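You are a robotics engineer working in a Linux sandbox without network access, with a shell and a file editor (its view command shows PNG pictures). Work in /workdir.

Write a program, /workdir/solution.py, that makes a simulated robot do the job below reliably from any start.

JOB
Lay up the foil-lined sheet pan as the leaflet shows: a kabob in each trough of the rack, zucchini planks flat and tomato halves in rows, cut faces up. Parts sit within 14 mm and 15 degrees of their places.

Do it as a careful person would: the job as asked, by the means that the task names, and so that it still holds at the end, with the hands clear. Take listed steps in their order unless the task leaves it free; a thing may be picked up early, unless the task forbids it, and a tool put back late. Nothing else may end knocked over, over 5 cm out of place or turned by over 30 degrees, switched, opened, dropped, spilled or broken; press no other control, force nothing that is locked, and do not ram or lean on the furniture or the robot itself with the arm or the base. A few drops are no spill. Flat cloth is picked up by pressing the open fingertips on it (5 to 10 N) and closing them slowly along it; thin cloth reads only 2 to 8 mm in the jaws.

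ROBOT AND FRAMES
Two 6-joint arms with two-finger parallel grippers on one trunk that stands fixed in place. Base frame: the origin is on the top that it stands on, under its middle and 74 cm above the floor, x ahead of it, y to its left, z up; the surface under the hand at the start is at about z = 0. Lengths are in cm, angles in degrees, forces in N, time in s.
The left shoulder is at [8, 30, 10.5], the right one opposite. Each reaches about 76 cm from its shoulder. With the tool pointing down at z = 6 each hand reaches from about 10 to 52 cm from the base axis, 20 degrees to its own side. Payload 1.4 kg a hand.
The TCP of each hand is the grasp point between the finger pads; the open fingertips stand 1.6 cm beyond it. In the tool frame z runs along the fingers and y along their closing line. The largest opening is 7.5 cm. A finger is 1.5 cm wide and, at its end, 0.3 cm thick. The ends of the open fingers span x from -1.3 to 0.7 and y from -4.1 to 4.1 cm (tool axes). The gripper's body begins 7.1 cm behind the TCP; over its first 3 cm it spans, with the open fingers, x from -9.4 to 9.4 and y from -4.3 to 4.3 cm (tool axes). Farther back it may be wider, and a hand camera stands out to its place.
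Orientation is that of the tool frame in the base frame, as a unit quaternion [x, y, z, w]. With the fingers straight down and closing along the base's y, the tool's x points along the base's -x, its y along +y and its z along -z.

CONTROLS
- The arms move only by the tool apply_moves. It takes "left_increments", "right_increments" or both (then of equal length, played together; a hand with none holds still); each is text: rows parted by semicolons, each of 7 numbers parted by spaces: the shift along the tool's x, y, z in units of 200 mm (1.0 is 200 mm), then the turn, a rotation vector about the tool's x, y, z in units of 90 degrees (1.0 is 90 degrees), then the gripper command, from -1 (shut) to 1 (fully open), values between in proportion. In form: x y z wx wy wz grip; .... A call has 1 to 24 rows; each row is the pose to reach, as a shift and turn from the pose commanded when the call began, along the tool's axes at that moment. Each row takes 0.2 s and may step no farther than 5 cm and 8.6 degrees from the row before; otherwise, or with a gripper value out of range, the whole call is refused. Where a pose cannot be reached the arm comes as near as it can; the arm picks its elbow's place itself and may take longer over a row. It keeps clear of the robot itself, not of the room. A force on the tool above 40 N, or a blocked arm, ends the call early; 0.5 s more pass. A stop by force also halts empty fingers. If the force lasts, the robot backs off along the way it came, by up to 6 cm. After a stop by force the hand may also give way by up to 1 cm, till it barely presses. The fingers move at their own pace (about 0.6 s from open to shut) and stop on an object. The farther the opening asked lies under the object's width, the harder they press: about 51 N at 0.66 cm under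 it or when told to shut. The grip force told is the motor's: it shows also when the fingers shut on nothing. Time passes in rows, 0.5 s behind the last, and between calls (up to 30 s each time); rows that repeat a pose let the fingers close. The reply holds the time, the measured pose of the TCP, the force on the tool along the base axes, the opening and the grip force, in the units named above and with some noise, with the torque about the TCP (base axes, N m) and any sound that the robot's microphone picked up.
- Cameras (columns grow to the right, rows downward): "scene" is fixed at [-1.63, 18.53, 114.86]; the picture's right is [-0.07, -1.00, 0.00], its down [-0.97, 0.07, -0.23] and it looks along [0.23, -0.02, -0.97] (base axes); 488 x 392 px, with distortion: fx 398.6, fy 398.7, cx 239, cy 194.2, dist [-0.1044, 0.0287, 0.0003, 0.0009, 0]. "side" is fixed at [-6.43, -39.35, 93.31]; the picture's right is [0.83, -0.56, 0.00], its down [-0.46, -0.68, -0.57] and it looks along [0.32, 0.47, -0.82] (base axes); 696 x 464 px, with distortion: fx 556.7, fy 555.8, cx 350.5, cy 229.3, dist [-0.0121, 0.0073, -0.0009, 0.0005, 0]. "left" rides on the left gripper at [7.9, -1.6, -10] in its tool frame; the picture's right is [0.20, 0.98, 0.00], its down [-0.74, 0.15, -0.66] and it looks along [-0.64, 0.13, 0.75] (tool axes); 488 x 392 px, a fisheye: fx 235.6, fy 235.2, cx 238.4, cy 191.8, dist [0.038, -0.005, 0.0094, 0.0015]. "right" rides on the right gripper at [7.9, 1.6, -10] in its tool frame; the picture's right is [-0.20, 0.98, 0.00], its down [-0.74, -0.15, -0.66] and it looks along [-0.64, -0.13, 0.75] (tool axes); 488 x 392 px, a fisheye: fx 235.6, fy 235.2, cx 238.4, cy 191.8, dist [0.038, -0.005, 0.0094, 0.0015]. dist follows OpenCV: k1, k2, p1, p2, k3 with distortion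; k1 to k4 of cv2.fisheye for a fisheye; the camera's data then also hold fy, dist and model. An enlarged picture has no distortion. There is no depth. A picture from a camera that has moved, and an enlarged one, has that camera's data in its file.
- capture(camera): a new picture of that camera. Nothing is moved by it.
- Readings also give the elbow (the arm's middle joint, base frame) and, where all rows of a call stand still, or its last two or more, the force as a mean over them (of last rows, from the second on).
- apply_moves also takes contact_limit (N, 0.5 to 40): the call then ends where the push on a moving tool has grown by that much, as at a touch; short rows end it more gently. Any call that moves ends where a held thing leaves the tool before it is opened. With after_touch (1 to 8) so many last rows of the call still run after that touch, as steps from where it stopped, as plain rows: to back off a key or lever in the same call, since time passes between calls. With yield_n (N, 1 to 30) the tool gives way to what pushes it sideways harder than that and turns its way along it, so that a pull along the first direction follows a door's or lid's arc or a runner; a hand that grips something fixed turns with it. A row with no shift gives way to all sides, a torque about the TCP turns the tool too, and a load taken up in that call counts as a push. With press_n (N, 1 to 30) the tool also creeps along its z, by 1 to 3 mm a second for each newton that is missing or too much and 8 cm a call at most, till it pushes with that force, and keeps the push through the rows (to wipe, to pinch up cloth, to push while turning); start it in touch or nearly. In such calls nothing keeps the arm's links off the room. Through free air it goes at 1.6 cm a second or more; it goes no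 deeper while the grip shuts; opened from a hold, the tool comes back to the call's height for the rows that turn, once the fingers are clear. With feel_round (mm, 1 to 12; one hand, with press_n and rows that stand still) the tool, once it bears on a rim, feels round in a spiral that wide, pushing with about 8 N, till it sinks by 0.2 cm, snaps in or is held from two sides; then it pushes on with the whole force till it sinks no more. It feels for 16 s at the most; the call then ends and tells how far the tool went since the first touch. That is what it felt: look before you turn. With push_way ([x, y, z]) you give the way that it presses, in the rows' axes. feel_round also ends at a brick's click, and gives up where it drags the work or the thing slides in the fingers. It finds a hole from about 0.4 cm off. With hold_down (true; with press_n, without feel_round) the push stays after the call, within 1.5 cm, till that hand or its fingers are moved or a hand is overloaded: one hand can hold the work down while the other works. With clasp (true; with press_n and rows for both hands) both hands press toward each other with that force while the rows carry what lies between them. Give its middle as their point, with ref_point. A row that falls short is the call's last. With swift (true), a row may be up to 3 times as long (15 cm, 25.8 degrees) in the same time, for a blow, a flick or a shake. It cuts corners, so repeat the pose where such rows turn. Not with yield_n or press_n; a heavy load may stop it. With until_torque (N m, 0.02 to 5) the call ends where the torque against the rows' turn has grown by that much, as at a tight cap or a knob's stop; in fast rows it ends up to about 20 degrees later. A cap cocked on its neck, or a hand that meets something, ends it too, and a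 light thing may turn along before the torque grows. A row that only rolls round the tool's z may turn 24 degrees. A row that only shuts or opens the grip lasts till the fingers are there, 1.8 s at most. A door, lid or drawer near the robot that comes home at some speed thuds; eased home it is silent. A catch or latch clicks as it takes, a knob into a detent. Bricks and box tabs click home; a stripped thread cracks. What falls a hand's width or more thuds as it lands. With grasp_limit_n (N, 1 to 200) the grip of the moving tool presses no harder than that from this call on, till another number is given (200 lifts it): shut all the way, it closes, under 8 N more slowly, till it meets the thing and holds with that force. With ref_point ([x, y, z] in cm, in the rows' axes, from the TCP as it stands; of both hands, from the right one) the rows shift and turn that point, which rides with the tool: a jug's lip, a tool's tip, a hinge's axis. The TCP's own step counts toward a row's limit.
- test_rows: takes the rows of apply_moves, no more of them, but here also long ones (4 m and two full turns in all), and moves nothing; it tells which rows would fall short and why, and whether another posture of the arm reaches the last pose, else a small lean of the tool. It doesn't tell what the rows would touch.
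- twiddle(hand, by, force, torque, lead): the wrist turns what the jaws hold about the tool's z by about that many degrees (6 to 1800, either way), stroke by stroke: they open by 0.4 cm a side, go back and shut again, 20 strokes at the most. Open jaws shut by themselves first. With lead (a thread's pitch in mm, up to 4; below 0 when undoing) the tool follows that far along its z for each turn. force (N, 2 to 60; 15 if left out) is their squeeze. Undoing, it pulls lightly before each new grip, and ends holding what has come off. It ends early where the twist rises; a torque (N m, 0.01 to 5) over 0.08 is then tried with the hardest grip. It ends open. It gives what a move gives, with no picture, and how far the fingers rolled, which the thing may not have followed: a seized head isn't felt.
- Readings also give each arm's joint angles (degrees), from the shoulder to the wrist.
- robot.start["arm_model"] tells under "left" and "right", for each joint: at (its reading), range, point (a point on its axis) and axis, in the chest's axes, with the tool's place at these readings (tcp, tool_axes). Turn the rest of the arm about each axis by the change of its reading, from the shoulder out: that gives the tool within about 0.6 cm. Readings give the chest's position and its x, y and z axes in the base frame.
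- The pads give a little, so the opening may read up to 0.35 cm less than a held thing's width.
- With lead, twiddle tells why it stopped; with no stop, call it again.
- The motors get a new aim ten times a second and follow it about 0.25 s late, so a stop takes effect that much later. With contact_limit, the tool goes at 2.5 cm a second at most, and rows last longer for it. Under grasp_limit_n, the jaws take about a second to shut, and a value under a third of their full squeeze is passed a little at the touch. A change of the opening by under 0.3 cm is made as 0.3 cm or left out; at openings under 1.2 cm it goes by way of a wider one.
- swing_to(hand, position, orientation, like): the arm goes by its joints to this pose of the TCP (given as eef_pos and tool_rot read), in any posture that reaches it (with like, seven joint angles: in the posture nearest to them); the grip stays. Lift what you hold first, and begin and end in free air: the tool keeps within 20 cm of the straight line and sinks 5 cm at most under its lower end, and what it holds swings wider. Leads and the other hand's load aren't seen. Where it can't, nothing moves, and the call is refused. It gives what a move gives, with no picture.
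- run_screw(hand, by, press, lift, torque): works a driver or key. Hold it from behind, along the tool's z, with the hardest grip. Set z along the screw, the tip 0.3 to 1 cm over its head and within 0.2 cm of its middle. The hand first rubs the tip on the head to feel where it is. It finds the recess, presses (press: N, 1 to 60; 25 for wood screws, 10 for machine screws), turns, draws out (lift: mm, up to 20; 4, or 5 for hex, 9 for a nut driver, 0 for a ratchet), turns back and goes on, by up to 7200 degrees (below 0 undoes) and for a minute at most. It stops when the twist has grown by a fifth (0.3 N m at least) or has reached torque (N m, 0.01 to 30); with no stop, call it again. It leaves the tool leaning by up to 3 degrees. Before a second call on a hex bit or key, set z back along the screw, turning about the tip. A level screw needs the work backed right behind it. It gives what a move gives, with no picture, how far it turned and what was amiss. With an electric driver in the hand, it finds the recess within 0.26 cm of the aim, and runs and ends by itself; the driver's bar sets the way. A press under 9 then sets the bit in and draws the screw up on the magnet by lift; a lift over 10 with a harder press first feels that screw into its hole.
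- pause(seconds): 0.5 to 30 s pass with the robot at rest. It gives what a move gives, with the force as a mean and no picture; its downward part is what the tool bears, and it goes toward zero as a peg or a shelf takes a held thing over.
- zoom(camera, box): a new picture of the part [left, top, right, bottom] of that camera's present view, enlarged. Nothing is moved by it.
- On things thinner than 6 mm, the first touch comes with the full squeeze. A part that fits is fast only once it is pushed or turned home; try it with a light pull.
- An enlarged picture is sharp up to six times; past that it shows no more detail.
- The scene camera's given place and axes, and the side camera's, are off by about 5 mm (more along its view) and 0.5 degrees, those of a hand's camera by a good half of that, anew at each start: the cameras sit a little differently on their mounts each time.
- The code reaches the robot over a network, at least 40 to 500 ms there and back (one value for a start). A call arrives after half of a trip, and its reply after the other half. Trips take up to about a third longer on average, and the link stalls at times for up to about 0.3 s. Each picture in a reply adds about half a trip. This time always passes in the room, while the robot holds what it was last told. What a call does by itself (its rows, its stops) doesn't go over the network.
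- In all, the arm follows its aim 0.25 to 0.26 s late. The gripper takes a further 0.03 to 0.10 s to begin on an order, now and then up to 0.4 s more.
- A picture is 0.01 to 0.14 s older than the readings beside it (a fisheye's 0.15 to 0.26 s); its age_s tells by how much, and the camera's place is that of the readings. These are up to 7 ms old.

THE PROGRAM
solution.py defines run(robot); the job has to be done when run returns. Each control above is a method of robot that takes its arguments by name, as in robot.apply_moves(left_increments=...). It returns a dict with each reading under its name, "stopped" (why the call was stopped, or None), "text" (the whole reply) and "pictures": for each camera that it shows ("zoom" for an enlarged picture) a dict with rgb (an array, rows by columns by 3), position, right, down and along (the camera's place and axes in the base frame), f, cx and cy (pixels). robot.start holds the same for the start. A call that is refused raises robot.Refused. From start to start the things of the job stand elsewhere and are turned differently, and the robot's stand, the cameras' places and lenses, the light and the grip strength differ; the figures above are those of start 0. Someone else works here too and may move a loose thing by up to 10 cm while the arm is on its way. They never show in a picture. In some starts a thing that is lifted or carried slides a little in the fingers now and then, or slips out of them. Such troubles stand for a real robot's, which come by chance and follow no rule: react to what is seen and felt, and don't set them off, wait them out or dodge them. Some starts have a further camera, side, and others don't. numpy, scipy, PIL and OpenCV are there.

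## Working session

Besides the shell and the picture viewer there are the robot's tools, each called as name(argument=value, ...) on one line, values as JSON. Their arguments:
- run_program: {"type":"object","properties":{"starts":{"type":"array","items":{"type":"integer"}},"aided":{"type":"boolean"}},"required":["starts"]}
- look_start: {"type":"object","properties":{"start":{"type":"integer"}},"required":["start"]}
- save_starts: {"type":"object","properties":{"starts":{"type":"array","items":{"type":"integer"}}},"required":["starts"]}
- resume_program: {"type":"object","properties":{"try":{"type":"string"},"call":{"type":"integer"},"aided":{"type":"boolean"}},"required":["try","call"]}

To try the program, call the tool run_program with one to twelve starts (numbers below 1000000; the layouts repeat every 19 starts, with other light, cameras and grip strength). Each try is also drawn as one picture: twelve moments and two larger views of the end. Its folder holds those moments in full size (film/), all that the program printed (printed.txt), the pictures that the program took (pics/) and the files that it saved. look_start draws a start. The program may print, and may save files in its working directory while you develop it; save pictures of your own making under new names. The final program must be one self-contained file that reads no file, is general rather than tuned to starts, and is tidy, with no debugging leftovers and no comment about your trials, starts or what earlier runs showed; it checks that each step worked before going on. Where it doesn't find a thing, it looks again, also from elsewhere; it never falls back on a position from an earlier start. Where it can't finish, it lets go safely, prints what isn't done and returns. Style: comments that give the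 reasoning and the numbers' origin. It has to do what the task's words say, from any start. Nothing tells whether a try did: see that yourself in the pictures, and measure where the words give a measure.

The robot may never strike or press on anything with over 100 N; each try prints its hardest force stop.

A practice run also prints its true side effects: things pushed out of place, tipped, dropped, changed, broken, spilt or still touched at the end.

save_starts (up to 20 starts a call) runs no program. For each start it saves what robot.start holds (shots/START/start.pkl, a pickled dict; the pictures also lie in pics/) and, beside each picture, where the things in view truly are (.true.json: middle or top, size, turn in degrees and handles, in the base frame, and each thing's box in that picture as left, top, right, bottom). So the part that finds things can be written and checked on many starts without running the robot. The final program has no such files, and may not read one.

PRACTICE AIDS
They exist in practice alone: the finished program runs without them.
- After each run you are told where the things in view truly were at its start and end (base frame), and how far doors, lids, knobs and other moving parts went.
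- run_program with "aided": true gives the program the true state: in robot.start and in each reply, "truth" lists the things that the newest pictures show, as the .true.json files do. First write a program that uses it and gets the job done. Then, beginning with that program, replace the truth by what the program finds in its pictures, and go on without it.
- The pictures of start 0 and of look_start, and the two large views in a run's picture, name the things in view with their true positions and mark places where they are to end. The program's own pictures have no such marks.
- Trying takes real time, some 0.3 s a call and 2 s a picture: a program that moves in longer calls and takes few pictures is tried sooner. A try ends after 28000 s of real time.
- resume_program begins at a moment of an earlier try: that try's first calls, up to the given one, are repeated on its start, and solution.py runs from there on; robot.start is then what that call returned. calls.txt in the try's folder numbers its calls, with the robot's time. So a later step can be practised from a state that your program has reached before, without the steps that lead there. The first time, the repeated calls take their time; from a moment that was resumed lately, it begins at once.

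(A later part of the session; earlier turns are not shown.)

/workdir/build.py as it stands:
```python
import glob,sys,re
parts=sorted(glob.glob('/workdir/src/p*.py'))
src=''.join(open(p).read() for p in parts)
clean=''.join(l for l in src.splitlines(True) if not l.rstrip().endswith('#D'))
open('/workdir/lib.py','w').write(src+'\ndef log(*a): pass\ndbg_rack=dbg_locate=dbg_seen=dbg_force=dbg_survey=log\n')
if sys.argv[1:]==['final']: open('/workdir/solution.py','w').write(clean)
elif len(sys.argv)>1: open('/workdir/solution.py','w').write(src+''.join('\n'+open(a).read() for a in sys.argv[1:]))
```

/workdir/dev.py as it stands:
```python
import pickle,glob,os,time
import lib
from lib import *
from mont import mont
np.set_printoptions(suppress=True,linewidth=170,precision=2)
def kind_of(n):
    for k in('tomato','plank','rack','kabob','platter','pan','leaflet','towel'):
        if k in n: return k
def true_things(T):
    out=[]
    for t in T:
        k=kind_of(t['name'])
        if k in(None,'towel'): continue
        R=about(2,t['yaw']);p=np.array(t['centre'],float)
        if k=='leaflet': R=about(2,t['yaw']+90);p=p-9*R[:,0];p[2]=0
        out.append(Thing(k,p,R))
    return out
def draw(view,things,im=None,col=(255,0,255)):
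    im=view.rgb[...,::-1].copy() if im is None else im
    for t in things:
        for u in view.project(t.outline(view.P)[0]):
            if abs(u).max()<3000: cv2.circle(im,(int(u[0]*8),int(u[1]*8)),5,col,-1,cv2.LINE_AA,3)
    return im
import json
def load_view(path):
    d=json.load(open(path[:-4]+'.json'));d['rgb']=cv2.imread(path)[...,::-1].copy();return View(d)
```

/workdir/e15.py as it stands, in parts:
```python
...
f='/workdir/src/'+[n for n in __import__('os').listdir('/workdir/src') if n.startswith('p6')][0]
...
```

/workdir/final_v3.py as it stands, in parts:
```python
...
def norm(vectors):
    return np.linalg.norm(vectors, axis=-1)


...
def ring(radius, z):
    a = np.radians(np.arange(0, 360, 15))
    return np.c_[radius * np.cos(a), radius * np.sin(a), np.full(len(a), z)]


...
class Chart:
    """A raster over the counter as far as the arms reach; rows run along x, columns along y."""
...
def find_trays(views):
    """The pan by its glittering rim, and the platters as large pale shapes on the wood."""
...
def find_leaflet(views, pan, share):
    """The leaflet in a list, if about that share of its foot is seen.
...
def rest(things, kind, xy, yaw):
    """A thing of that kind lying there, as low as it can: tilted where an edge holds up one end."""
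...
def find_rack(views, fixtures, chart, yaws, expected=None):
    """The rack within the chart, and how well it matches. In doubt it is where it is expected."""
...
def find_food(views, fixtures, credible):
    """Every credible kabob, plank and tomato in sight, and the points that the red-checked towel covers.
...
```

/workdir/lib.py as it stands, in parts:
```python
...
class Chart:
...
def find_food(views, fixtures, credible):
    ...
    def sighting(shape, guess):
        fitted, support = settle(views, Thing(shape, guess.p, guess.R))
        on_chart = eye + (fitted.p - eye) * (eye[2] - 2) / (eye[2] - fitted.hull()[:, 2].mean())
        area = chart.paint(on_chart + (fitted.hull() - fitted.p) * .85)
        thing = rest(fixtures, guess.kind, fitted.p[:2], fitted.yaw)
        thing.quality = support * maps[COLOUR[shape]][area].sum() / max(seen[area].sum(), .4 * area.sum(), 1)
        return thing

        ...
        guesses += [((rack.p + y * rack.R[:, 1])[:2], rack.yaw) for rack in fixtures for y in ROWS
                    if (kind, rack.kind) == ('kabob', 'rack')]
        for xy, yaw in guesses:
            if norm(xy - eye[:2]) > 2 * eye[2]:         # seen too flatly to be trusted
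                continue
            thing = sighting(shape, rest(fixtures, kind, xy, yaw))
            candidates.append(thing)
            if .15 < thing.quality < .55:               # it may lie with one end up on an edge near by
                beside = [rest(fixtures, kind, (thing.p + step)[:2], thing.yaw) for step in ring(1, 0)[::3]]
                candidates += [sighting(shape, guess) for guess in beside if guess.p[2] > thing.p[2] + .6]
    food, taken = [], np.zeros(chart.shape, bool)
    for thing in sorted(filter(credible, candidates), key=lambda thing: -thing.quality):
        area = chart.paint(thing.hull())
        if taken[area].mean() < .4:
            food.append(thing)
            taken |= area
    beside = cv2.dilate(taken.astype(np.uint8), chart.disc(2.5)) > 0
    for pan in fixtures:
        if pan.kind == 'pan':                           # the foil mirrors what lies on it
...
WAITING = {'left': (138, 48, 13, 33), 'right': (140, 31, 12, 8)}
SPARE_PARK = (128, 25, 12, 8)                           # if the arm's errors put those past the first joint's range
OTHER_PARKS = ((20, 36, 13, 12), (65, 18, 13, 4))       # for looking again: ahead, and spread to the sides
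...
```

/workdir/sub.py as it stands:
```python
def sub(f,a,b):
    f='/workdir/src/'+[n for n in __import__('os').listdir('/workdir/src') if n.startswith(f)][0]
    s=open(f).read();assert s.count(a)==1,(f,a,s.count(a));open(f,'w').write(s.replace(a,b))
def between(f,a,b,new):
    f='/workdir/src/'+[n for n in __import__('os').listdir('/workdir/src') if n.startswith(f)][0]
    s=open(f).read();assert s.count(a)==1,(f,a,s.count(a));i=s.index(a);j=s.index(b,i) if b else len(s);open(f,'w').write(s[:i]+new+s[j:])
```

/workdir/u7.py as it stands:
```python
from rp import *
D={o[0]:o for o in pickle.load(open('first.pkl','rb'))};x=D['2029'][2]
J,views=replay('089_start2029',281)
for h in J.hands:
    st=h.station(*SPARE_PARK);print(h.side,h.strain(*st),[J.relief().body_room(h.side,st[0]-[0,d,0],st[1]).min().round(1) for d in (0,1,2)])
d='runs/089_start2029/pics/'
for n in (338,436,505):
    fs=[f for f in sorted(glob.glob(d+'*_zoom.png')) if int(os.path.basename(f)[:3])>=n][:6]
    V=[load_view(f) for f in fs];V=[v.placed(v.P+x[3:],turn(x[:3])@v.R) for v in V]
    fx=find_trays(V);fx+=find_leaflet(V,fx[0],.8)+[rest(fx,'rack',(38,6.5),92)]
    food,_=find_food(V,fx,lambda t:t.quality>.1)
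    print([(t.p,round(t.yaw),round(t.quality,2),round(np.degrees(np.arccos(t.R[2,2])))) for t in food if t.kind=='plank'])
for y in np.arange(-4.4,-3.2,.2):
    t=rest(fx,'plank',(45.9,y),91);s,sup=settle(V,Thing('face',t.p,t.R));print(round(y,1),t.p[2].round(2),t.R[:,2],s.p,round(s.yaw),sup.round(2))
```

```bash
cd /workdir && python3 - <<'E'
from sub import *
sub('p6',"(128, 25, 12, 8) ","(130, 22, 12, 8) ")
sub('p3',"""                beside = [rest(fixtures, kind, (thing.p + step)[:2], thing.yaw) for step in ring(1, 0)[::3]]
                candidates += [sighting(shape, guess) for guess in beside if guess.p[2] > thing.p[2] + .6]
""","""                near = [rest(fixtures, kind, (thing.p + step)[:2], thing.yaw + swing)
                        for step in ring(1, 0)[::3] for swing in ((0,) if kind == 'tomato' else (-12, 0, 12))]
                candidates += [sighting(shape, guess) for guess in near if guess.p[2] > thing.p[2] + .6]
""")
E
python3 build.py; python3 u7.py | sed -n 4,6p; cat r3.py; cat > u9.py <<'E'
"""old against new find_food over all first and last surveys"""
from dev import *
import importlib.util
from multiprocessing import Pool
cv2.setNumThreads(1)
import final_v3 as old
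def one(o):
    start,fs,x,T,shift,r=o;out=[]
    last=sorted(glob.glob(os.path.dirname(fs[0])+'/*_zoom.png'),key=lambda f:int(os.path.basename(f).split('_')[0]))[-7:-1]
    for files in (fs,last):
        V=[load_view(f) for f in files];fx=find_trays(V);fx+=find_leaflet(V,fx[0],.8)
        fx.append(find_rack(V,fx,Chart(.2,(0,-24),(64,76)),range(0,180,3))[0]);row=[]
        for m in (old,lib):
            t=time.time();F,tw=m.find_food(V,fx,lambda t:t.quality>.4);row.append(([(f.kind,f.p,f.quality) for f in F],time.time()-t))
        (A,ta),(B,tb)=row
        d=lambda A,B:[(k,p,round(q,2)) for k,p,q in A if not any(k==k2 and norm(p-p2)<.1 for k2,p2,_ in B)]
        if d(A,B) or d(B,A): print(start,'old',d(A,B),'new',d(B,A),flush=True)
        out.append((ta,tb))
    return out
if __name__=='__main__':
    with Pool(2) as p: T=np.array(p.map(one,pickle.load(open('first.pkl','rb'))))
    print(T.mean(0),T.max(0))
E
time python3 u9.py
```

```text
[(array([ 31.04, -25.18,   1.3 ]), -2, np.float64(0.92), 0), (array([ 61.54, -32.12,   0.9 ]), 76, np.float64(0.91), 0), (array([  8.6, -12.2,   0.9]), 35, np.float64(0.89), 0), (array([45.54, -3.67,  2.61]), 91, np.float64(0.7), 17)]
[(array([ 61.54, -32.12,   0.9 ]), 76, np.float64(0.91), 0), (array([35.86, -4.56,  1.3 ]), 93, np.float64(0.9), 0), (array([40.55, -4.34,  1.3 ]), 92, np.float64(0.88), 0), (array([45.57, -3.67,  2.61]), 91, np.float64(0.69), 17)]
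[(array([ 61.54, -32.11,   0.9 ]), 76, np.float64(0.91), 0), (array([35.86, -4.55,  1.3 ]), 93, np.float64(0.89), 0), (array([40.55, -4.34,  1.3 ]), 92, np.float64(0.88), 0), (array([45.57, -3.66,  2.61]), 91, np.float64(0.69), 17)]
"""find_food against truth on saved surveys: python3 r3.py step runs"""
from ds import *
import sys
for run in sys.argv[2:]:
    r=dict(miss=[],fake=[]);E={};Q={}
    for n,fs,th,rec in surveys(run,int(sys.argv[1]),30,1900):
        pt=[t for t in th if t.kind=='pan'][0]
        fx=[t for t in rec if t.kind in('pan','platter','leaflet','rack')];ps=fx[0]
        on=[t.seen_from(pt.p,pt.R) for t in th if t.kind in FOOD]
        on=[Thing(q.kind,ps.p+ps.R@q.p,ps.R@q.R) for q in on]
        V=[load_view(f) for f in fs[:6]]
        cred=lambda t:t.quality>(.22 if any(o.kind==t.kind and norm(o.p-t.p)<1.2 for o in on) else .36)
        food=find_food(V,fx,cred if len(os.environ.get("LOW",""))==0 else lambda t:t.quality>.2)[0];used=set()
        for tr in on:
            c=[(norm((t.p-tr.p)[:2]),j) for j,t in enumerate(food) if t.kind==tr.kind]
            if c and min(c)[0]<2.6:
                used.add(min(c)[1]);k=tr.kind[0]+'LP'[int(ps.covers(tr.p))]
                E.setdefault(k,[]).append(min(c)[0]);Q.setdefault(k,[]).append(food[min(c)[1]].quality)
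            else: r['miss'].append('%d%s(%.0f,%.0f)'%(n,tr.kind[0],*tr.p[:2]))
        r['fake']+=['%d%s(%.0f,%.0f)%.2f'%(n,t.kind[0],*t.p[:2],t.quality) for j,t in enumerate(food) if j not in used]
    print(run[5:],*['%s %.1f/q%.2f'%(k,max(E[k]),min(Q[k])) for k in sorted(E)],'miss',*r['miss'][:4],'fake',*r['fake'][:4],flush=True)
2029 old [] new [('plank', array([46.4 , -6.78,  3.67]), np.float64(0.58))]
[[0.91 1.  ]
 [0.88 1.04]] [[1.25 1.57]
 [1.15 1.53]]
real	4m55.206s
user	9m7.550s
sys	0m19.871s
```

```bash
cd /workdir; python3 build.py shim.py; sed -n 280,300p runs/089_start2029/calls.txt | tr '\n' ';'
```

```text
280 494.0 s capture;281 498.7 s apply_moves;282 498.9 s zoom;283 499.4 s capture;284 500.8 s apply_moves;285 502.7 s apply_moves;286 503.7 s apply_moves;287 505.5 s apply_moves;288 506.6 s apply_moves;289 507.7 s apply_moves;290 508.7 s apply_moves;291 510.4 s apply_moves;292 516.6 s apply_moves;293 522.1 s apply_moves;294 523.8 s apply_moves;295 524.9 s apply_moves;296 525.0 s zoom;297 525.3 s zoom;298 525.5 s zoom;299 525.8 s zoom;300 526.0 s zoom;
```

resume_program(try="089_start2029", call=387, aided=true)

```text
start 2029: the program ran to its end; ended at 1458 s after 391 calls; force stops 0; side effects: none; picture: runs/092_start2029/film.png
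truly, at the start (base frame, cm): foil-lined sheet pan middle [37.8, -1.9, 1.2], turned 1.0 degrees; kabob rack middle [32.2, 28.5, 1.7], turned 1.0 degrees; shaped beef kabob middle [46.3, 37.0, 1.9], turned 3.0 degrees; zucchini plank middle [8.6, -12.2, 0.9], turned 35.0 degrees; shaped beef kabob middle [45.8, 31.6, 1.9], turned -1.0 degrees; zucchini plank middle [31.2, -25.2, 1.3], turned -3.0 degrees; shaped beef kabob middle [46.5, 22.6, 1.9], turned -86.0 degrees; zucchini plank middle [61.6, -32.1, 0.9], turned -104.0 degrees; shaped beef kabob middle [59.2, 34.3, 1.5], turned -79.0 degrees; zucchini plank middle [49.3, -28.4, 1.3], turned -95.0 degrees; tomato half middle [30.9, -39.5, 1.6], turned -90.0 degrees; tomato half middle [40.0, -37.7, 1.6], turned 113.0 degrees; tomato half middle [50.9, -42.0, 1.6], turned -63.0 degrees; meat platter middle [39.0, 28.7, 0.6], turned -89.0 degrees; vegetable platter middle [39.4, -33.5, 0.6], turned -90.0 degrees; checked tea towel middle [35.6, -64.0, 1.8], its own corners [[32.6, -56.0, 0.1], [26.8, -61.8, 1.8], [42.5, -74.5, 0.1], [49.5, -59.7, 0.1]], 33% lying open
truly, at the end (base frame, cm): foil-lined sheet pan middle [37.8, -1.9, 1.2], turned 1.0 degrees; kabob rack middle [38.0, 6.5, 1.7], turned -88.0 degrees; shaped beef kabob middle [35.6, 6.4, 2.8], turned -88.0 degrees; zucchini plank middle [40.5, -5.7, 1.3], turned 91.0 degrees; shaped beef kabob middle [40.4, 6.4, 2.9], turned -88.0 degrees; zucchini plank middle [35.5, -5.8, 1.3], turned 92.0 degrees; shaped beef kabob middle [45.2, 6.3, 2.9], turned 92.0 degrees; zucchini plank middle [30.7, -5.6, 1.3], turned -89.0 degrees; shaped beef kabob middle [30.7, 6.2, 2.9], turned 92.0 degrees; zucchini plank middle [45.5, -5.5, 1.3], turned -89.0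 degrees; tomato half middle [37.8, -13.8, 1.6], turned -78.0 degrees; tomato half middle [44.5, -14.1, 1.6], turned 137.0 degrees; tomato half middle [31.4, -13.9, 1.6], turned -159.0 degrees
The plank needs another try: the held thing left the tool.
The pan is laid up as the leaflet shows.
```

```bash
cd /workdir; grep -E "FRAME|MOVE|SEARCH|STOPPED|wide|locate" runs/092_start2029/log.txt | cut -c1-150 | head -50
```

```text
 732  12   locate left m [-0.7   3.09 -0.17 -0.84 -2.62 -3.7 ] score 87.57 sd 1.74
 737  14   locate left m [ 0.14 -0.13  0.38  0.26 -0.72 -0.2 ] score 31.36 sd 0.39
 742  16   locate left m [-0.18 -0.2   0.19 -0.12 -0.76 -0.03] score 125.33 sd 0.33
 746  18   locate left m [-0.15 -0.01  0.14  0.14 -0.24 -0.08] score 75.59 sd 0.3
 766  23   locate right m [-1.38  3.74  0.28  2.45  0.81  0.28] score 58.64 sd 1.78
 770  25   locate right m [ 0.6   0.2   0.06 -0.77 -0.53 -0.52] score 61.32 sd 0.39
 773  27   locate right m [ 0.34 -0.3  -0.25  0.   -1.19 -0.86] score 94.37 sd 0.31
 778  29   wide [-0.18 -0.13  0.3   0.13  0.13 -1.24] 22.11 against 15.0
 778  29   locate right m [-0.05 -0.18  0.14  0.52  0.23 -0.79] score 15.0 sd 0.28
 784  30 FRAME [array([ 2.16, -3.07]), array([ 0.19, -3.58])]
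 802  42   locate left m [ 0.15 -0.    0.3  -0.27 -2.94 -3.65] score 92.67 sd 1.74
 806  44   locate left m [ 0.16  0.01 -0.02  0.23 -0.15 -0.22] score 33.75 sd 0.38
 811  46   locate left m [ 0.26 -0.44  0.19 -0.4  -0.57  0.09] score 146.75 sd 0.35
 816  48   locate left m [ 0.2  -0.04  0.05 -0.36 -0.02  0.11] score 114.79 sd 0.31
 835  53   locate right m [-0.04 -0.79  0.33  0.9   0.85 -0.58] score 93.27 sd 1.76
 840  55   locate right m [ 0.46 -0.34 -0.01  0.17 -0.79 -0.  ] score 100.63 sd 0.37
 843  57   locate right m [-0.07  0.19 -0.03  0.08 -0.54 -0.35] score 134.72 sd 0.29
 848  59   locate right m [-0.14  0.35  0.1   0.1   0.12 -0.3 ] score 61.11 sd 0.27
 856  61 FRAME [array([1.04, 0.19]), array([-0.38,  0.61])]
 856  69 MOVE plank [ 61.16 -31.77   0.9 ] 75.68 -> [45.03 -5.34  1.3 ] right [-20.   0.   0.   0.   1.] lean 0.0 skew -18 6.67 2.36 1.67
 890  73   locate right m [ 0.2   0.32  0.48  0.23 -0.34  0.27] score 54.13 sd 0.39
 903  81   STOPPED stopped in row 4 (right hand): the held thing left the tool; the commanded pose is now the measured one _width: 3.21 | right_grippe
 917  96 MOVE plank [35.58 -4.27  1.3 ] 92.64 -> [ 21.5 -12.5   0.9] right [10.   0.   2.8  0.   1. ] lean 0.0 skew 0 4.3 3.64 1.98
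 956 101   locate right m [-0.07  0.35  0.19  0.13 -0.12  0.  ] score 73.56 sd 0.29
 971 113   wide [-0.05  0.49  0.41  0.71  0.3   1.07] 5.32 against -1.18
 971 113   locate right m [-0.02  0.14  0.14  0.27 -0.28  0.31] score -1.18 sd 0.22
 995 132 MOVE plank [ 21.63 -12.66   0.9 ] 89.85 -> [35.15 -5.44  1.3 ] right [0. 0. 0. 0. 1.] lean 0.0 skew 0 4.9 0.24 0.0
1019 136   locate right m [-0.09  0.08  0.23  0.04 -0.26  0.05] score 44.39 sd 0.22
1032 146   locate right m [ 0.05  0.07  0.06 -0.13  0.18  0.06] score 44.74 sd 0.2
1093 177 MOVE plank [40.27 -4.18  1.3 ] 91.97 -> [40.07 -5.41  1.3 ] right [0.   0.   0.   0.   0.75] lean 0.0 skew 0 4.3 1.78 0.38
1113 182   locate right m [ 0.08  0.14  0.02  0.18 -0.01  0.  ] score 78.78 sd 0.21
1130 196   locate right m [ 0.09  0.08  0.02 -0.02  0.1   0.15] score 59.27 sd 0.19
1152 213 MOVE plank [45.19 -3.51  2.61] 87.75 -> [45.01 -5.38  1.3 ] right [10.  0.  0.  0.  1.] lean 0.0 skew 0 4.9 1.01 0.71
1176 218   locate right m [ 0.11  0.13 -0.06 -0.1   0.11 -0.05] score 110.65 sd 0.2
1190 230   locate right m [ 0.09  0.11 -0.   -0.12  0.06  0.03] score 84.79 sd 0.19
1214 249 MOVE plank [ 61.43 -31.66   0.9 ] 65.58 -> [30.21 -5.5   1.3 ] right [31.   -7.    0.    0.    0.75] lean -7.0 skew 0 5.7 2.85 2.05
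1237 254   wide [-0.46 -0.55  0.14 -0.47 -0.11 -1.19] 27.89 against 23.38
1237 254   locate right m [-0.12 -0.17 -0.09 -0.16 -0.06 -0.42] score 23.38 sd 0.22
1260 268   wide [-0.13  0.29  0.21 -0.72 -0.07 -0.73] 21.89 against 19.98
1260 268   locate right m [-0.05  0.1   0.1  -0.17 -0.2  -0.12] score 19.98 sd 0.21
1281 285 MOVE tomato [ 39.66 -37.23   1.55] 0.0 -> [ 44.18 -13.54   1.55] right [0.  0.  0.  0.  1.2] lean 0.0 skew 0 6.6 0.0 0.0
1300 289   locate right m [-0.09 -0.2  -0.2   0.43 -0.09 -0.06] score 80.99 sd 0.2
1315 301   locate right m [ 0.01 -0.06 -0.01  0.02  0.17 -0.03] score 45.38 sd 0.18
1337 318 MOVE tomato [ 30.55 -38.9    1.55] -0.12 -> [ 37.69 -13.57   1.55] right [0.  0.  0.  0.  1.2] lean 0.0 skew 0 6.6 0.0 0.0
1354 322   locate right m [-0.01 -0.21 -0.1  -0.13 -0.19  0.17] score 61.12 sd 0.2
1371 334   locate right m [-0.18  0.1   0.02 -0.07 -0.09 -0.06] score 52.55 sd 0.18
1394 353 MOVE tomato [ 50.54 -41.59   1.55] 0.08 -> [ 31.19 -13.67   1.55] right [0.  0.  0.  0.  0.9] lean 0.0 skew 0 6.6 0.74 0.45
1414 358   locate right m [-0.05 -0.09 -0.14 -0.01  0.27 -0.31] score 49.87 sd 0.19
1438 375   locate right m [-0.02  0.21 -0.03 -0.24  0.33  0.04] score 145.5 sd 0.19
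```

run_program(starts=[2029,1442,1005,2004], aided=true)

```text
start 2029: the program ran to its end; ended at 1099 s after 589 calls; force stops 0; side effects: none; picture: runs/093_start2029/film.png
truly, at the start (base frame, cm): foil-lined sheet pan middle [37.8, -1.9, 1.2], turned 1.0 degrees; kabob rack middle [32.2, 28.5, 1.7], turned 1.0 degrees; shaped beef kabob middle [46.3, 37.0, 1.9], turned 3.0 degrees; zucchini plank middle [8.6, -12.2, 0.9], turned 35.0 degrees; shaped beef kabob middle [45.8, 31.6, 1.9], turned -1.0 degrees; zucchini plank middle [31.2, -25.2, 1.3], turned -3.0 degrees; shaped beef kabob middle [46.5, 22.6, 1.9], turned -86.0 degrees; zucchini plank middle [61.6, -32.1, 0.9], turned -104.0 degrees; shaped beef kabob middle [59.2, 34.3, 1.5], turned -79.0 degrees; zucchini plank middle [49.3, -28.4, 1.3], turned -95.0 degrees; tomato half middle [30.9, -39.5, 1.6], turned -90.0 degrees; tomato half middle [40.0, -37.7, 1.6], turned 113.0 degrees; tomato half middle [50.9, -42.0, 1.6], turned -63.0 degrees; meat platter middle [39.0, 28.7, 0.6], turned -89.0 degrees; vegetable platter middle [39.4, -33.5, 0.6], turned -90.0 degrees; checked tea towel middle [35.6, -64.0, 1.8], its own corners [[32.6, -56.0, 0.1], [26.8, -61.8, 1.8], [42.5, -74.5, 0.1], [49.5, -59.7, 0.1]], 33% lying open
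truly, at the end (base frame, cm): foil-lined sheet pan middle [37.8, -1.9, 1.2], turned 1.0 degrees; kabob rack middle [37.9, 6.4, 1.7], turned -89.0 degrees; shaped beef kabob middle [35.4, 6.3, 2.9], turned -89.0 degrees; zucchini plank middle [40.4, -5.8, 1.3], turned 91.0 degrees; shaped beef kabob middle [40.3, 6.5, 2.9], turned -89.0 degrees; zucchini plank middle [35.5, -5.7, 1.3], turned 91.0 degrees; shaped beef kabob middle [45.0, 6.4, 2.9], turned 91.0 degrees; zucchini plank middle [30.6, -5.9, 1.3], turned 91.0 degrees; shaped beef kabob middle [30.7, 6.3, 2.9], turned 91.0 degrees; zucchini plank middle [45.5, -5.8, 1.3], turned -89.0 degrees; tomato half middle [38.0, -13.7, 1.6], turned 174.0 degrees; tomato half middle [44.6, -13.7, 1.6], turned 5.0 degrees; tomato half middle [31.4, -13.7, 1.6], turned 176.0 degrees
The plank needs another try: the held thing left the tool.
The pan is laid up as the leaflet shows.

start 1442: the program ran to its end; ended at 981 s after 516 calls; force stops 0; side effects: none; picture: runs/093_start1442/film.png
truly, at the start (base frame, cm): foil-lined sheet pan middle [27.8, -2.9, 1.2], turned -4.0 degrees; kabob rack middle [20.1, 28.8, 1.7], turned 0.0 degrees; shaped beef kabob middle [34.4, 36.9, 1.9], turned 2.0 degrees; zucchini plank middle [22.8, -47.6, 0.9], turned -169.0 degrees; shaped beef kabob middle [33.8, 31.5, 1.9], turned -2.0 degrees; zucchini plank middle [26.1, -28.4, 1.3], turned -93.0 degrees; shaped beef kabob middle [25.8, 46.0, 1.5], turned -155.0 degrees; zucchini plank middle [32.7, -29.2, 1.3], turned -88.0 degrees; shaped beef kabob middle [33.9, 20.7, 1.9], turned -2.0 degrees; zucchini plank middle [39.3, -28.4, 1.3], turned -95.0 degrees; tomato half middle [-2.1, -16.3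, 1.2], turned -170.0 degrees; tomato half middle [52.8, -31.3, 1.2], turned -137.0 degrees; tomato half middle [40.4, -47.2, 1.2], turned -157.0 degrees; vegetable platter middle [29.4, -33.5, 0.6], turned -90.0 degrees; meat platter middle [26.9, 28.8, 0.6], turned -90.0 degrees; leaflet middle [54.7, 1.7, 13.3], turned -86.0 degrees
truly, at the end (base frame, cm): foil-lined sheet pan middle [27.8, -2.9, 1.2], turned -4.0 degrees; kabob rack middle [28.8, 5.7, 1.7], turned -94.0 degrees; shaped beef kabob middle [26.4, 5.8, 2.9], turned -95.0 degrees; zucchini plank middle [20.2, -6.0, 1.3], turned -94.0 degrees; shaped beef kabob middle [31.2, 5.6, 2.9], turned -94.0 degrees; zucchini plank middle [30.0, -6.8, 1.3], turned -93.0 degrees; shaped beef kabob middle [21.6, 6.3, 2.8], turned 86.0 degrees; zucchini plank middle [34.8, -7.1, 1.3], turned -95.0 degrees; shaped beef kabob middle [36.1, 5.1, 2.9], turned -95.0 degrees; zucchini plank middle [25.1, -6.4, 1.3], turned -94.0 degrees; tomato half middle [26.9, -14.6, 1.6], turned 131.0 degrees; tomato half middle [33.5, -15.2, 1.6], turned 43.0 degrees; tomato half middle [20.5, -13.5, 1.6], turned -167.0 degrees
The plank needs another try: the held thing left the tool.
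The pan is laid up as the leaflet shows.

start 1005: the program ran to its end; ended at 1153 s after 592 calls; force stops 0; side effects: none; picture: runs/093_start1005/film.png
truly, at the start (base frame, cm): foil-lined sheet pan middle [27.8, -2.9, 1.2], turned -4.0 degrees; kabob rack middle [20.1, 28.8, 1.7], turned 0.0 degrees; shaped beef kabob middle [34.4, 36.9, 1.9], turned 2.0 degrees; zucchini plank middle [22.8, -47.6, 0.9], turned -169.0 degrees; shaped beef kabob middle [33.8, 31.5, 1.9], turned -2.0 degrees; zucchini plank middle [26.1, -28.4, 1.3], turned -93.0 degrees; shaped beef kabob middle [25.8, 46.0, 1.5], turned -155.0 degrees; zucchini plank middle [32.7, -29.2, 1.3], turned -88.0 degrees; shaped beef kabob middle [33.9, 20.7, 1.9], turned -2.0 degrees; zucchini plank middle [39.3, -28.4, 1.3], turned -95.0 degrees; tomato half middle [-2.1, -16.3, 1.2], turned -170.0 degrees; tomato half middle [52.8, -31.3, 1.2], turned -137.0 degrees; tomato half middle [40.4, -47.2, 1.2], turned -157.0 degrees; vegetable platter middle [29.4, -33.5, 0.6], turned -90.0 degrees; meat platter middle [26.9, 28.8, 0.6], turned -90.0 degrees; leaflet middle [54.7, 1.7, 13.3], turned -86.0 degrees
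truly, at the end (base frame, cm): foil-lined sheet pan middle [27.8, -2.9, 1.2], turned -4.0 degrees; kabob rack middle [28.8, 6.1, 1.7], turned -95.0 degrees; shaped beef kabob middle [26.4, 6.4, 2.9], turned -95.0 degrees; zucchini plank middle [20.2, -5.9, 1.3], turned -94.0 degrees; shaped beef kabob middle [31.2, 6.0, 2.8], turned -95.0 degrees; zucchini plank middle [29.9, -6.8, 1.3], turned -94.0 degrees; shaped beef kabob middle [21.7, 6.7, 2.9], turned 85.0 degrees; zucchini plank middle [35.1, -7.4, 1.3], turned -94.0 degrees; shaped beef kabob middle [36.0, 5.5, 2.9], turned -95.0 degrees; zucchini plank middle [25.0, -6.3, 1.3], turned 86.0 degrees; tomato half middle [27.1, -14.8, 1.6], turned -13.0 degrees; tomato half middle [20.3, -14.2, 1.6], turned 7.0 degrees; tomato half middle [33.5, -15.3, 1.6], turned -144.0 degrees
The tomato needs another try: it is not where it was seen.
The pan is laid up as the leaflet shows.

start 2004: the program ran to its end; ended at 802 s after 471 calls; force stops 0; side effects: none; picture: runs/093_start2004/film.png
truly, at the start (base frame, cm): foil-lined sheet pan middle [37.4, 3.0, 1.2], turned 0.0 degrees; kabob rack middle [25.1, 34.3, 1.8], turned 5.0 degrees; shaped beef kabob middle [59.8, 35.8, 1.5], turned -19.0 degrees; zucchini plank middle [13.4, -2.8, 0.9], turned -67.0 degrees; shaped beef kabob middle [39.3, 42.3, 1.9], turned -153.0 degrees; zucchini plank middle [36.1, -23.4, 1.3], turned -93.0 degrees; shaped beef kabob middle [44.2, 36.6, 1.9], turned 19.0 degrees; zucchini plank middle [42.7, -24.2, 1.3], turned -88.0 degrees; shaped beef kabob middle [42.4, 29.5, 1.9], turned -150.0 degrees; zucchini plank middle [49.3, -23.4, 1.3], turned -95.0 degrees; tomato half middle [35.7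, -34.6, 1.6], turned -126.0 degrees; tomato half middle [61.1, -21.6, 1.2], turned 54.0 degrees; tomato half middle [51.5, -37.6, 1.6], turned -174.0 degrees; vegetable platter middle [39.4, -28.5, 0.6], turned -90.0 degrees; meat platter middle [36.2, 37.0, 0.6], turned -73.0 degrees; checked tea towel middle [35.6, -59.0, 1.8], its own corners [[32.6, -51.0, 0.1], [26.8, -56.8, 1.8], [42.5, -69.5, 0.1], [49.5, -54.7, 0.1]], 33% lying open
truly, at the end (base frame, cm): foil-lined sheet pan middle [37.4, 3.0, 1.2], turned 0.0 degrees; kabob rack middle [37.5, 11.3, 1.7], turned -90.0 degrees; shaped beef kabob middle [30.2, 11.3, 2.9], turned -90.0 degrees; zucchini plank middle [35.0, -0.7, 1.3], turned -90.0 degrees; shaped beef kabob middle [35.1, 11.4, 2.9], turned 90.0 degrees; zucchini plank middle [40.0, -0.5, 1.3], turned -89.0 degrees; shaped beef kabob middle [44.7, 11.3, 2.8], turned -90.0 degrees; zucchini plank middle [45.0, -0.7, 1.3], turned -89.0 degrees; shaped beef kabob middle [39.9, 11.4, 2.8], turned 90.0 degrees; zucchini plank middle [30.0, -0.7, 1.3], turned 91.0 degrees; tomato half middle [44.0, -8.6, 1.6], turned -17.0 degrees; tomato half middle [31.4, -8.7, 1.6], turned 78.0 degrees; tomato half middle [37.7, -8.5, 1.6], turned 139.0 degrees
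The pan is laid up as the leaflet shows.
```

```bash
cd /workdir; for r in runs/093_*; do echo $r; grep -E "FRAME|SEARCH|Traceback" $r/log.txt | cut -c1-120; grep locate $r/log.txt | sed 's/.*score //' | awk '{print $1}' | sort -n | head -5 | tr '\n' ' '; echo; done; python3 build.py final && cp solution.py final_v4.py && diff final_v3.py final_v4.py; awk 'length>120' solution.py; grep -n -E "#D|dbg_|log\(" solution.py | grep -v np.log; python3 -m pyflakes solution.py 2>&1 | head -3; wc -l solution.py
```

```text
runs/093_start1005
  86  33 FRAME [array([-0.84, -0.51]), array([-2.23,  0.18])]
 156  63 FRAME [array([ 0.38, -0.28]), array([-1.14,  0.43])]
 800 423 SEARCH tomato
 971 507 SEARCH tomato
-9.9 7.19 17.58 20.97 23.14 
runs/093_start1442
  86  32 FRAME [array([ 1.6 , -1.09]), array([ 0.23, -2.01])]
 158  62 FRAME [array([1.02, 0.06]), array([-0. ,  0.2])]
15.34 16.77 26.37 30.99 32.69 
runs/093_start2004
  81  32 FRAME [array([-0.63, -2.08]), array([ 0.41, -2.08])]
 148  62 FRAME [array([-0.56, -0.34]), array([0.49, 0.13])]
22.9 24.54 27.21 29.3 40.4 
runs/093_start2029
  85  32 FRAME [array([ 2.14, -2.69]), array([ 0.59, -3.83])]
 157  63 FRAME [array([0.62, 0.43]), array([-0.48,  0.6 ])]
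17.07 29.64 30.6 32.25 34.4 
87c87
<     'platter': np.vstack([rounded(11.5, 14.5, 1.8, .6), rounded(11.5, 14.5, 1.8, .4), rounded(10.7, 13.7, 1.5, -.6)]),
---
>     'platter': np.vstack([rounded(11.85, 14.85, 2, .5), rounded(10.7, 13.7, 1.5, -.6)]),
112c112,113
< # Half sizes, heights of floor and rim, and from how far inside the edge to how far the wall slopes.
---
> # Half sizes (less a platter's rounded lip), heights of floor and rim, and from how far inside the
> # edge to how far the wall slopes.
179a181,182
>         if self.kind == 'pan':                          # on the near sides, the foil shows hanging below the rim
>             points[:, 2] -= .45 * (((eye - points) * np.cross(along, UP)).sum(1) > 0)
272,274c275,278
<         # pale things seem about 2 pixels larger.
<         pale = self.maps['pale'] if self.fisheye else cv2.erode(self.maps['pale'], np.ones((5, 5)))
<         self.maps['foil'] = np.maximum(self.maps['glitter'], pale)
---
>         # pale things seem about 2 pixels larger, and only the glitter parts the pan from a platter.
>         pale, glittering = self.maps['pale'], self.maps['glitter']
>         self.maps['foil'] = (np.maximum(glittering, pale) if self.fisheye else
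>                              (np.maximum(glittering, cv2.erode(pale, np.ones((5, 5)))) + glittering) / 2)
490,491c494
<     maps = chart.mosaic(views, ['pale', 'foil', 'glitter'], 1.5)[0]
<     maps['foil'] = (maps['foil'] + maps['glitter']) / 2                 # a platter is pale too
---
>     maps = chart.mosaic(views, ['pale', 'foil'], 1.5)[0]
625a629,637
> 
>     def sighting(shape, guess):
>         fitted, support = settle(views, Thing(shape, guess.p, guess.R))
>         on_chart = eye + (fitted.p - eye) * (eye[2] - 2) / (eye[2] - fitted.hull()[:, 2].mean())
>         area = chart.paint(on_chart + (fitted.hull() - fitted.p) * .85)
>         thing = rest(fixtures, guess.kind, fitted.p[:2], fitted.yaw)
>         thing.quality = support * maps[COLOUR[shape]][area].sum() / max(seen[area].sum(), .4 * area.sum(), 1)
>         return thing
> 
631,632c643
<         image = maps[COLOUR[shape]]
<         guesses = list(chart.peaks(*chart.match(image, pattern, 7, yaws), .3, 3.2, 14))
---
>         guesses = list(chart.peaks(*chart.match(maps[COLOUR[shape]], pattern, 7, yaws), .3, 3.2, 14))
639,644c650
<             thing = rest(fixtures, kind, xy, yaw)
<             thing, support = settle(views, Thing(shape, thing.p, thing.R))
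<             on_chart = eye + (thing.p - eye) * (eye[2] - 2) / (eye[2] - thing.hull()[:, 2].mean())
<             area = chart.paint(on_chart + (thing.hull() - thing.p) * .85)
<             thing = rest(fixtures, kind, thing.p[:2], thing.yaw)
<             thing.quality = support * image[area].sum() / max(seen[area].sum(), .4 * area.sum(), 1)
---
>             thing = sighting(shape, rest(fixtures, kind, xy, yaw))
645a652,655
>             if .15 < thing.quality < .55:               # it may lie with one end up on an edge near by
>                 near = [rest(fixtures, kind, (thing.p + step)[:2], thing.yaw + swing)
>                         for step in ring(1, 0)[::3] for swing in ((0,) if kind == 'tomato' else (-12, 0, 12))]
>                 candidates += [sighting(shape, guess) for guess in near if guess.p[2] > thing.p[2] + .6]
731a742
> FRAME_SHIFT = slice(13, 15)         # the causes that are that shift
775,777c786
<         sizes = cause_sizes(np.array(robot.start['pictures']['scene']['position']))
<         self.information, self.evidence, self.causes = np.diag(sizes ** -2), np.zeros(len(sizes)), np.zeros(len(sizes))
<         self.last_look = self.p, self.R, np.zeros(6)
---
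>         self.forget()
780a790,795
>     def forget(self):
>         """Begins to learn the arm's errors afresh."""
>         sizes = cause_sizes(np.array(self.robot.start['pictures']['scene']['position']))
>         self.information, self.evidence, self.causes = np.diag(sizes ** -2), np.zeros(len(sizes)), np.zeros(len(sizes))
>         self.last_look = self.p, self.R, np.zeros(6)
> 
1328a1344
> SPARE_PARK = (130, 22, 12, 8)                           # if the arm's errors put those past the first joint's range
1337a1354
>         self.aim = np.eye(3)                            # the turn that corrects the scene camera's given axes
1373c1390,1391
<         return View(self.robot.zoom(camera='scene', box=box)['pictures']['zoom'])
---
>         view = View(self.robot.zoom(camera='scene', box=box)['pictures']['zoom'])
>         return view.placed(view.P, self.aim @ view.R)
1423,1424c1441,1442
<             # A thing may have been half hidden and misjudged; a much better sighting wins. But where
<             # it lies on the pan is best told by the camera that placed the pan.
---
>             # A thing may have been half hidden and misjudged; a much better sighting wins. But where it
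>             # lies on the pan is best told by the camera that placed the pan, unless that led to a mishap.
1426,1427c1444,1445
<             if all(thing.quality > other.quality + .2
<                    and not (by_hand and other.kind == thing.kind and self.on_pan(other)) for other in rivals):
---
>             laid = any(other.kind == thing.kind and self.on_pan(other) and not self.mishaps(other) for other in rivals)
>             if all(thing.quality > other.quality + .2 for other in rivals) and not (by_hand and laid):
1482a1501,1502
>         if hand.strain(*station) == np.inf:             # no way would lead out of it again
>             station = hand.station(*SPARE_PARK)
1512a1533,1549
>     def correct_aim(self):
>         """Turns the scene camera's axes if the hands find the counter far off. Tells whether it did.
> 
>         A small error of aim just shifts the counter, which the hands learn. A large one also
>         stretches it: by 2 % for 3 cm, when seen at 45 degrees.
>         """
>         shift = np.r_[np.mean([hand.causes[FRAME_SHIFT] for hand in self.hands], 0), 0]
>         if norm(shift) < 1.2:                           # twice what the arms' own errors leave in doubt
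>             return False
>         rays = np.array([MIDDLE + shift, MIDDLE]) - self.scene.P
>         correction = turn(np.cross(*rays) / norm(rays).prod())
>         self.aim, self.scene = correction @ self.aim, self.scene.placed(self.scene.P, correction @ self.scene.R)
>         self.things = [Thing(thing.kind, thing.p - shift, thing.R) for thing in self.all('leaflet')]
>         for hand in self.hands:
>             hand.forget()
>         return True
> 
1756a1794
>         calibrated = False
1761c1799
<             if number == 0:
---
>             if not calibrated:
1762a1801
>                 calibrated = number == 2 or not self.correct_aim()
python3.13: No module named pyflakes
1820 solution.py
```

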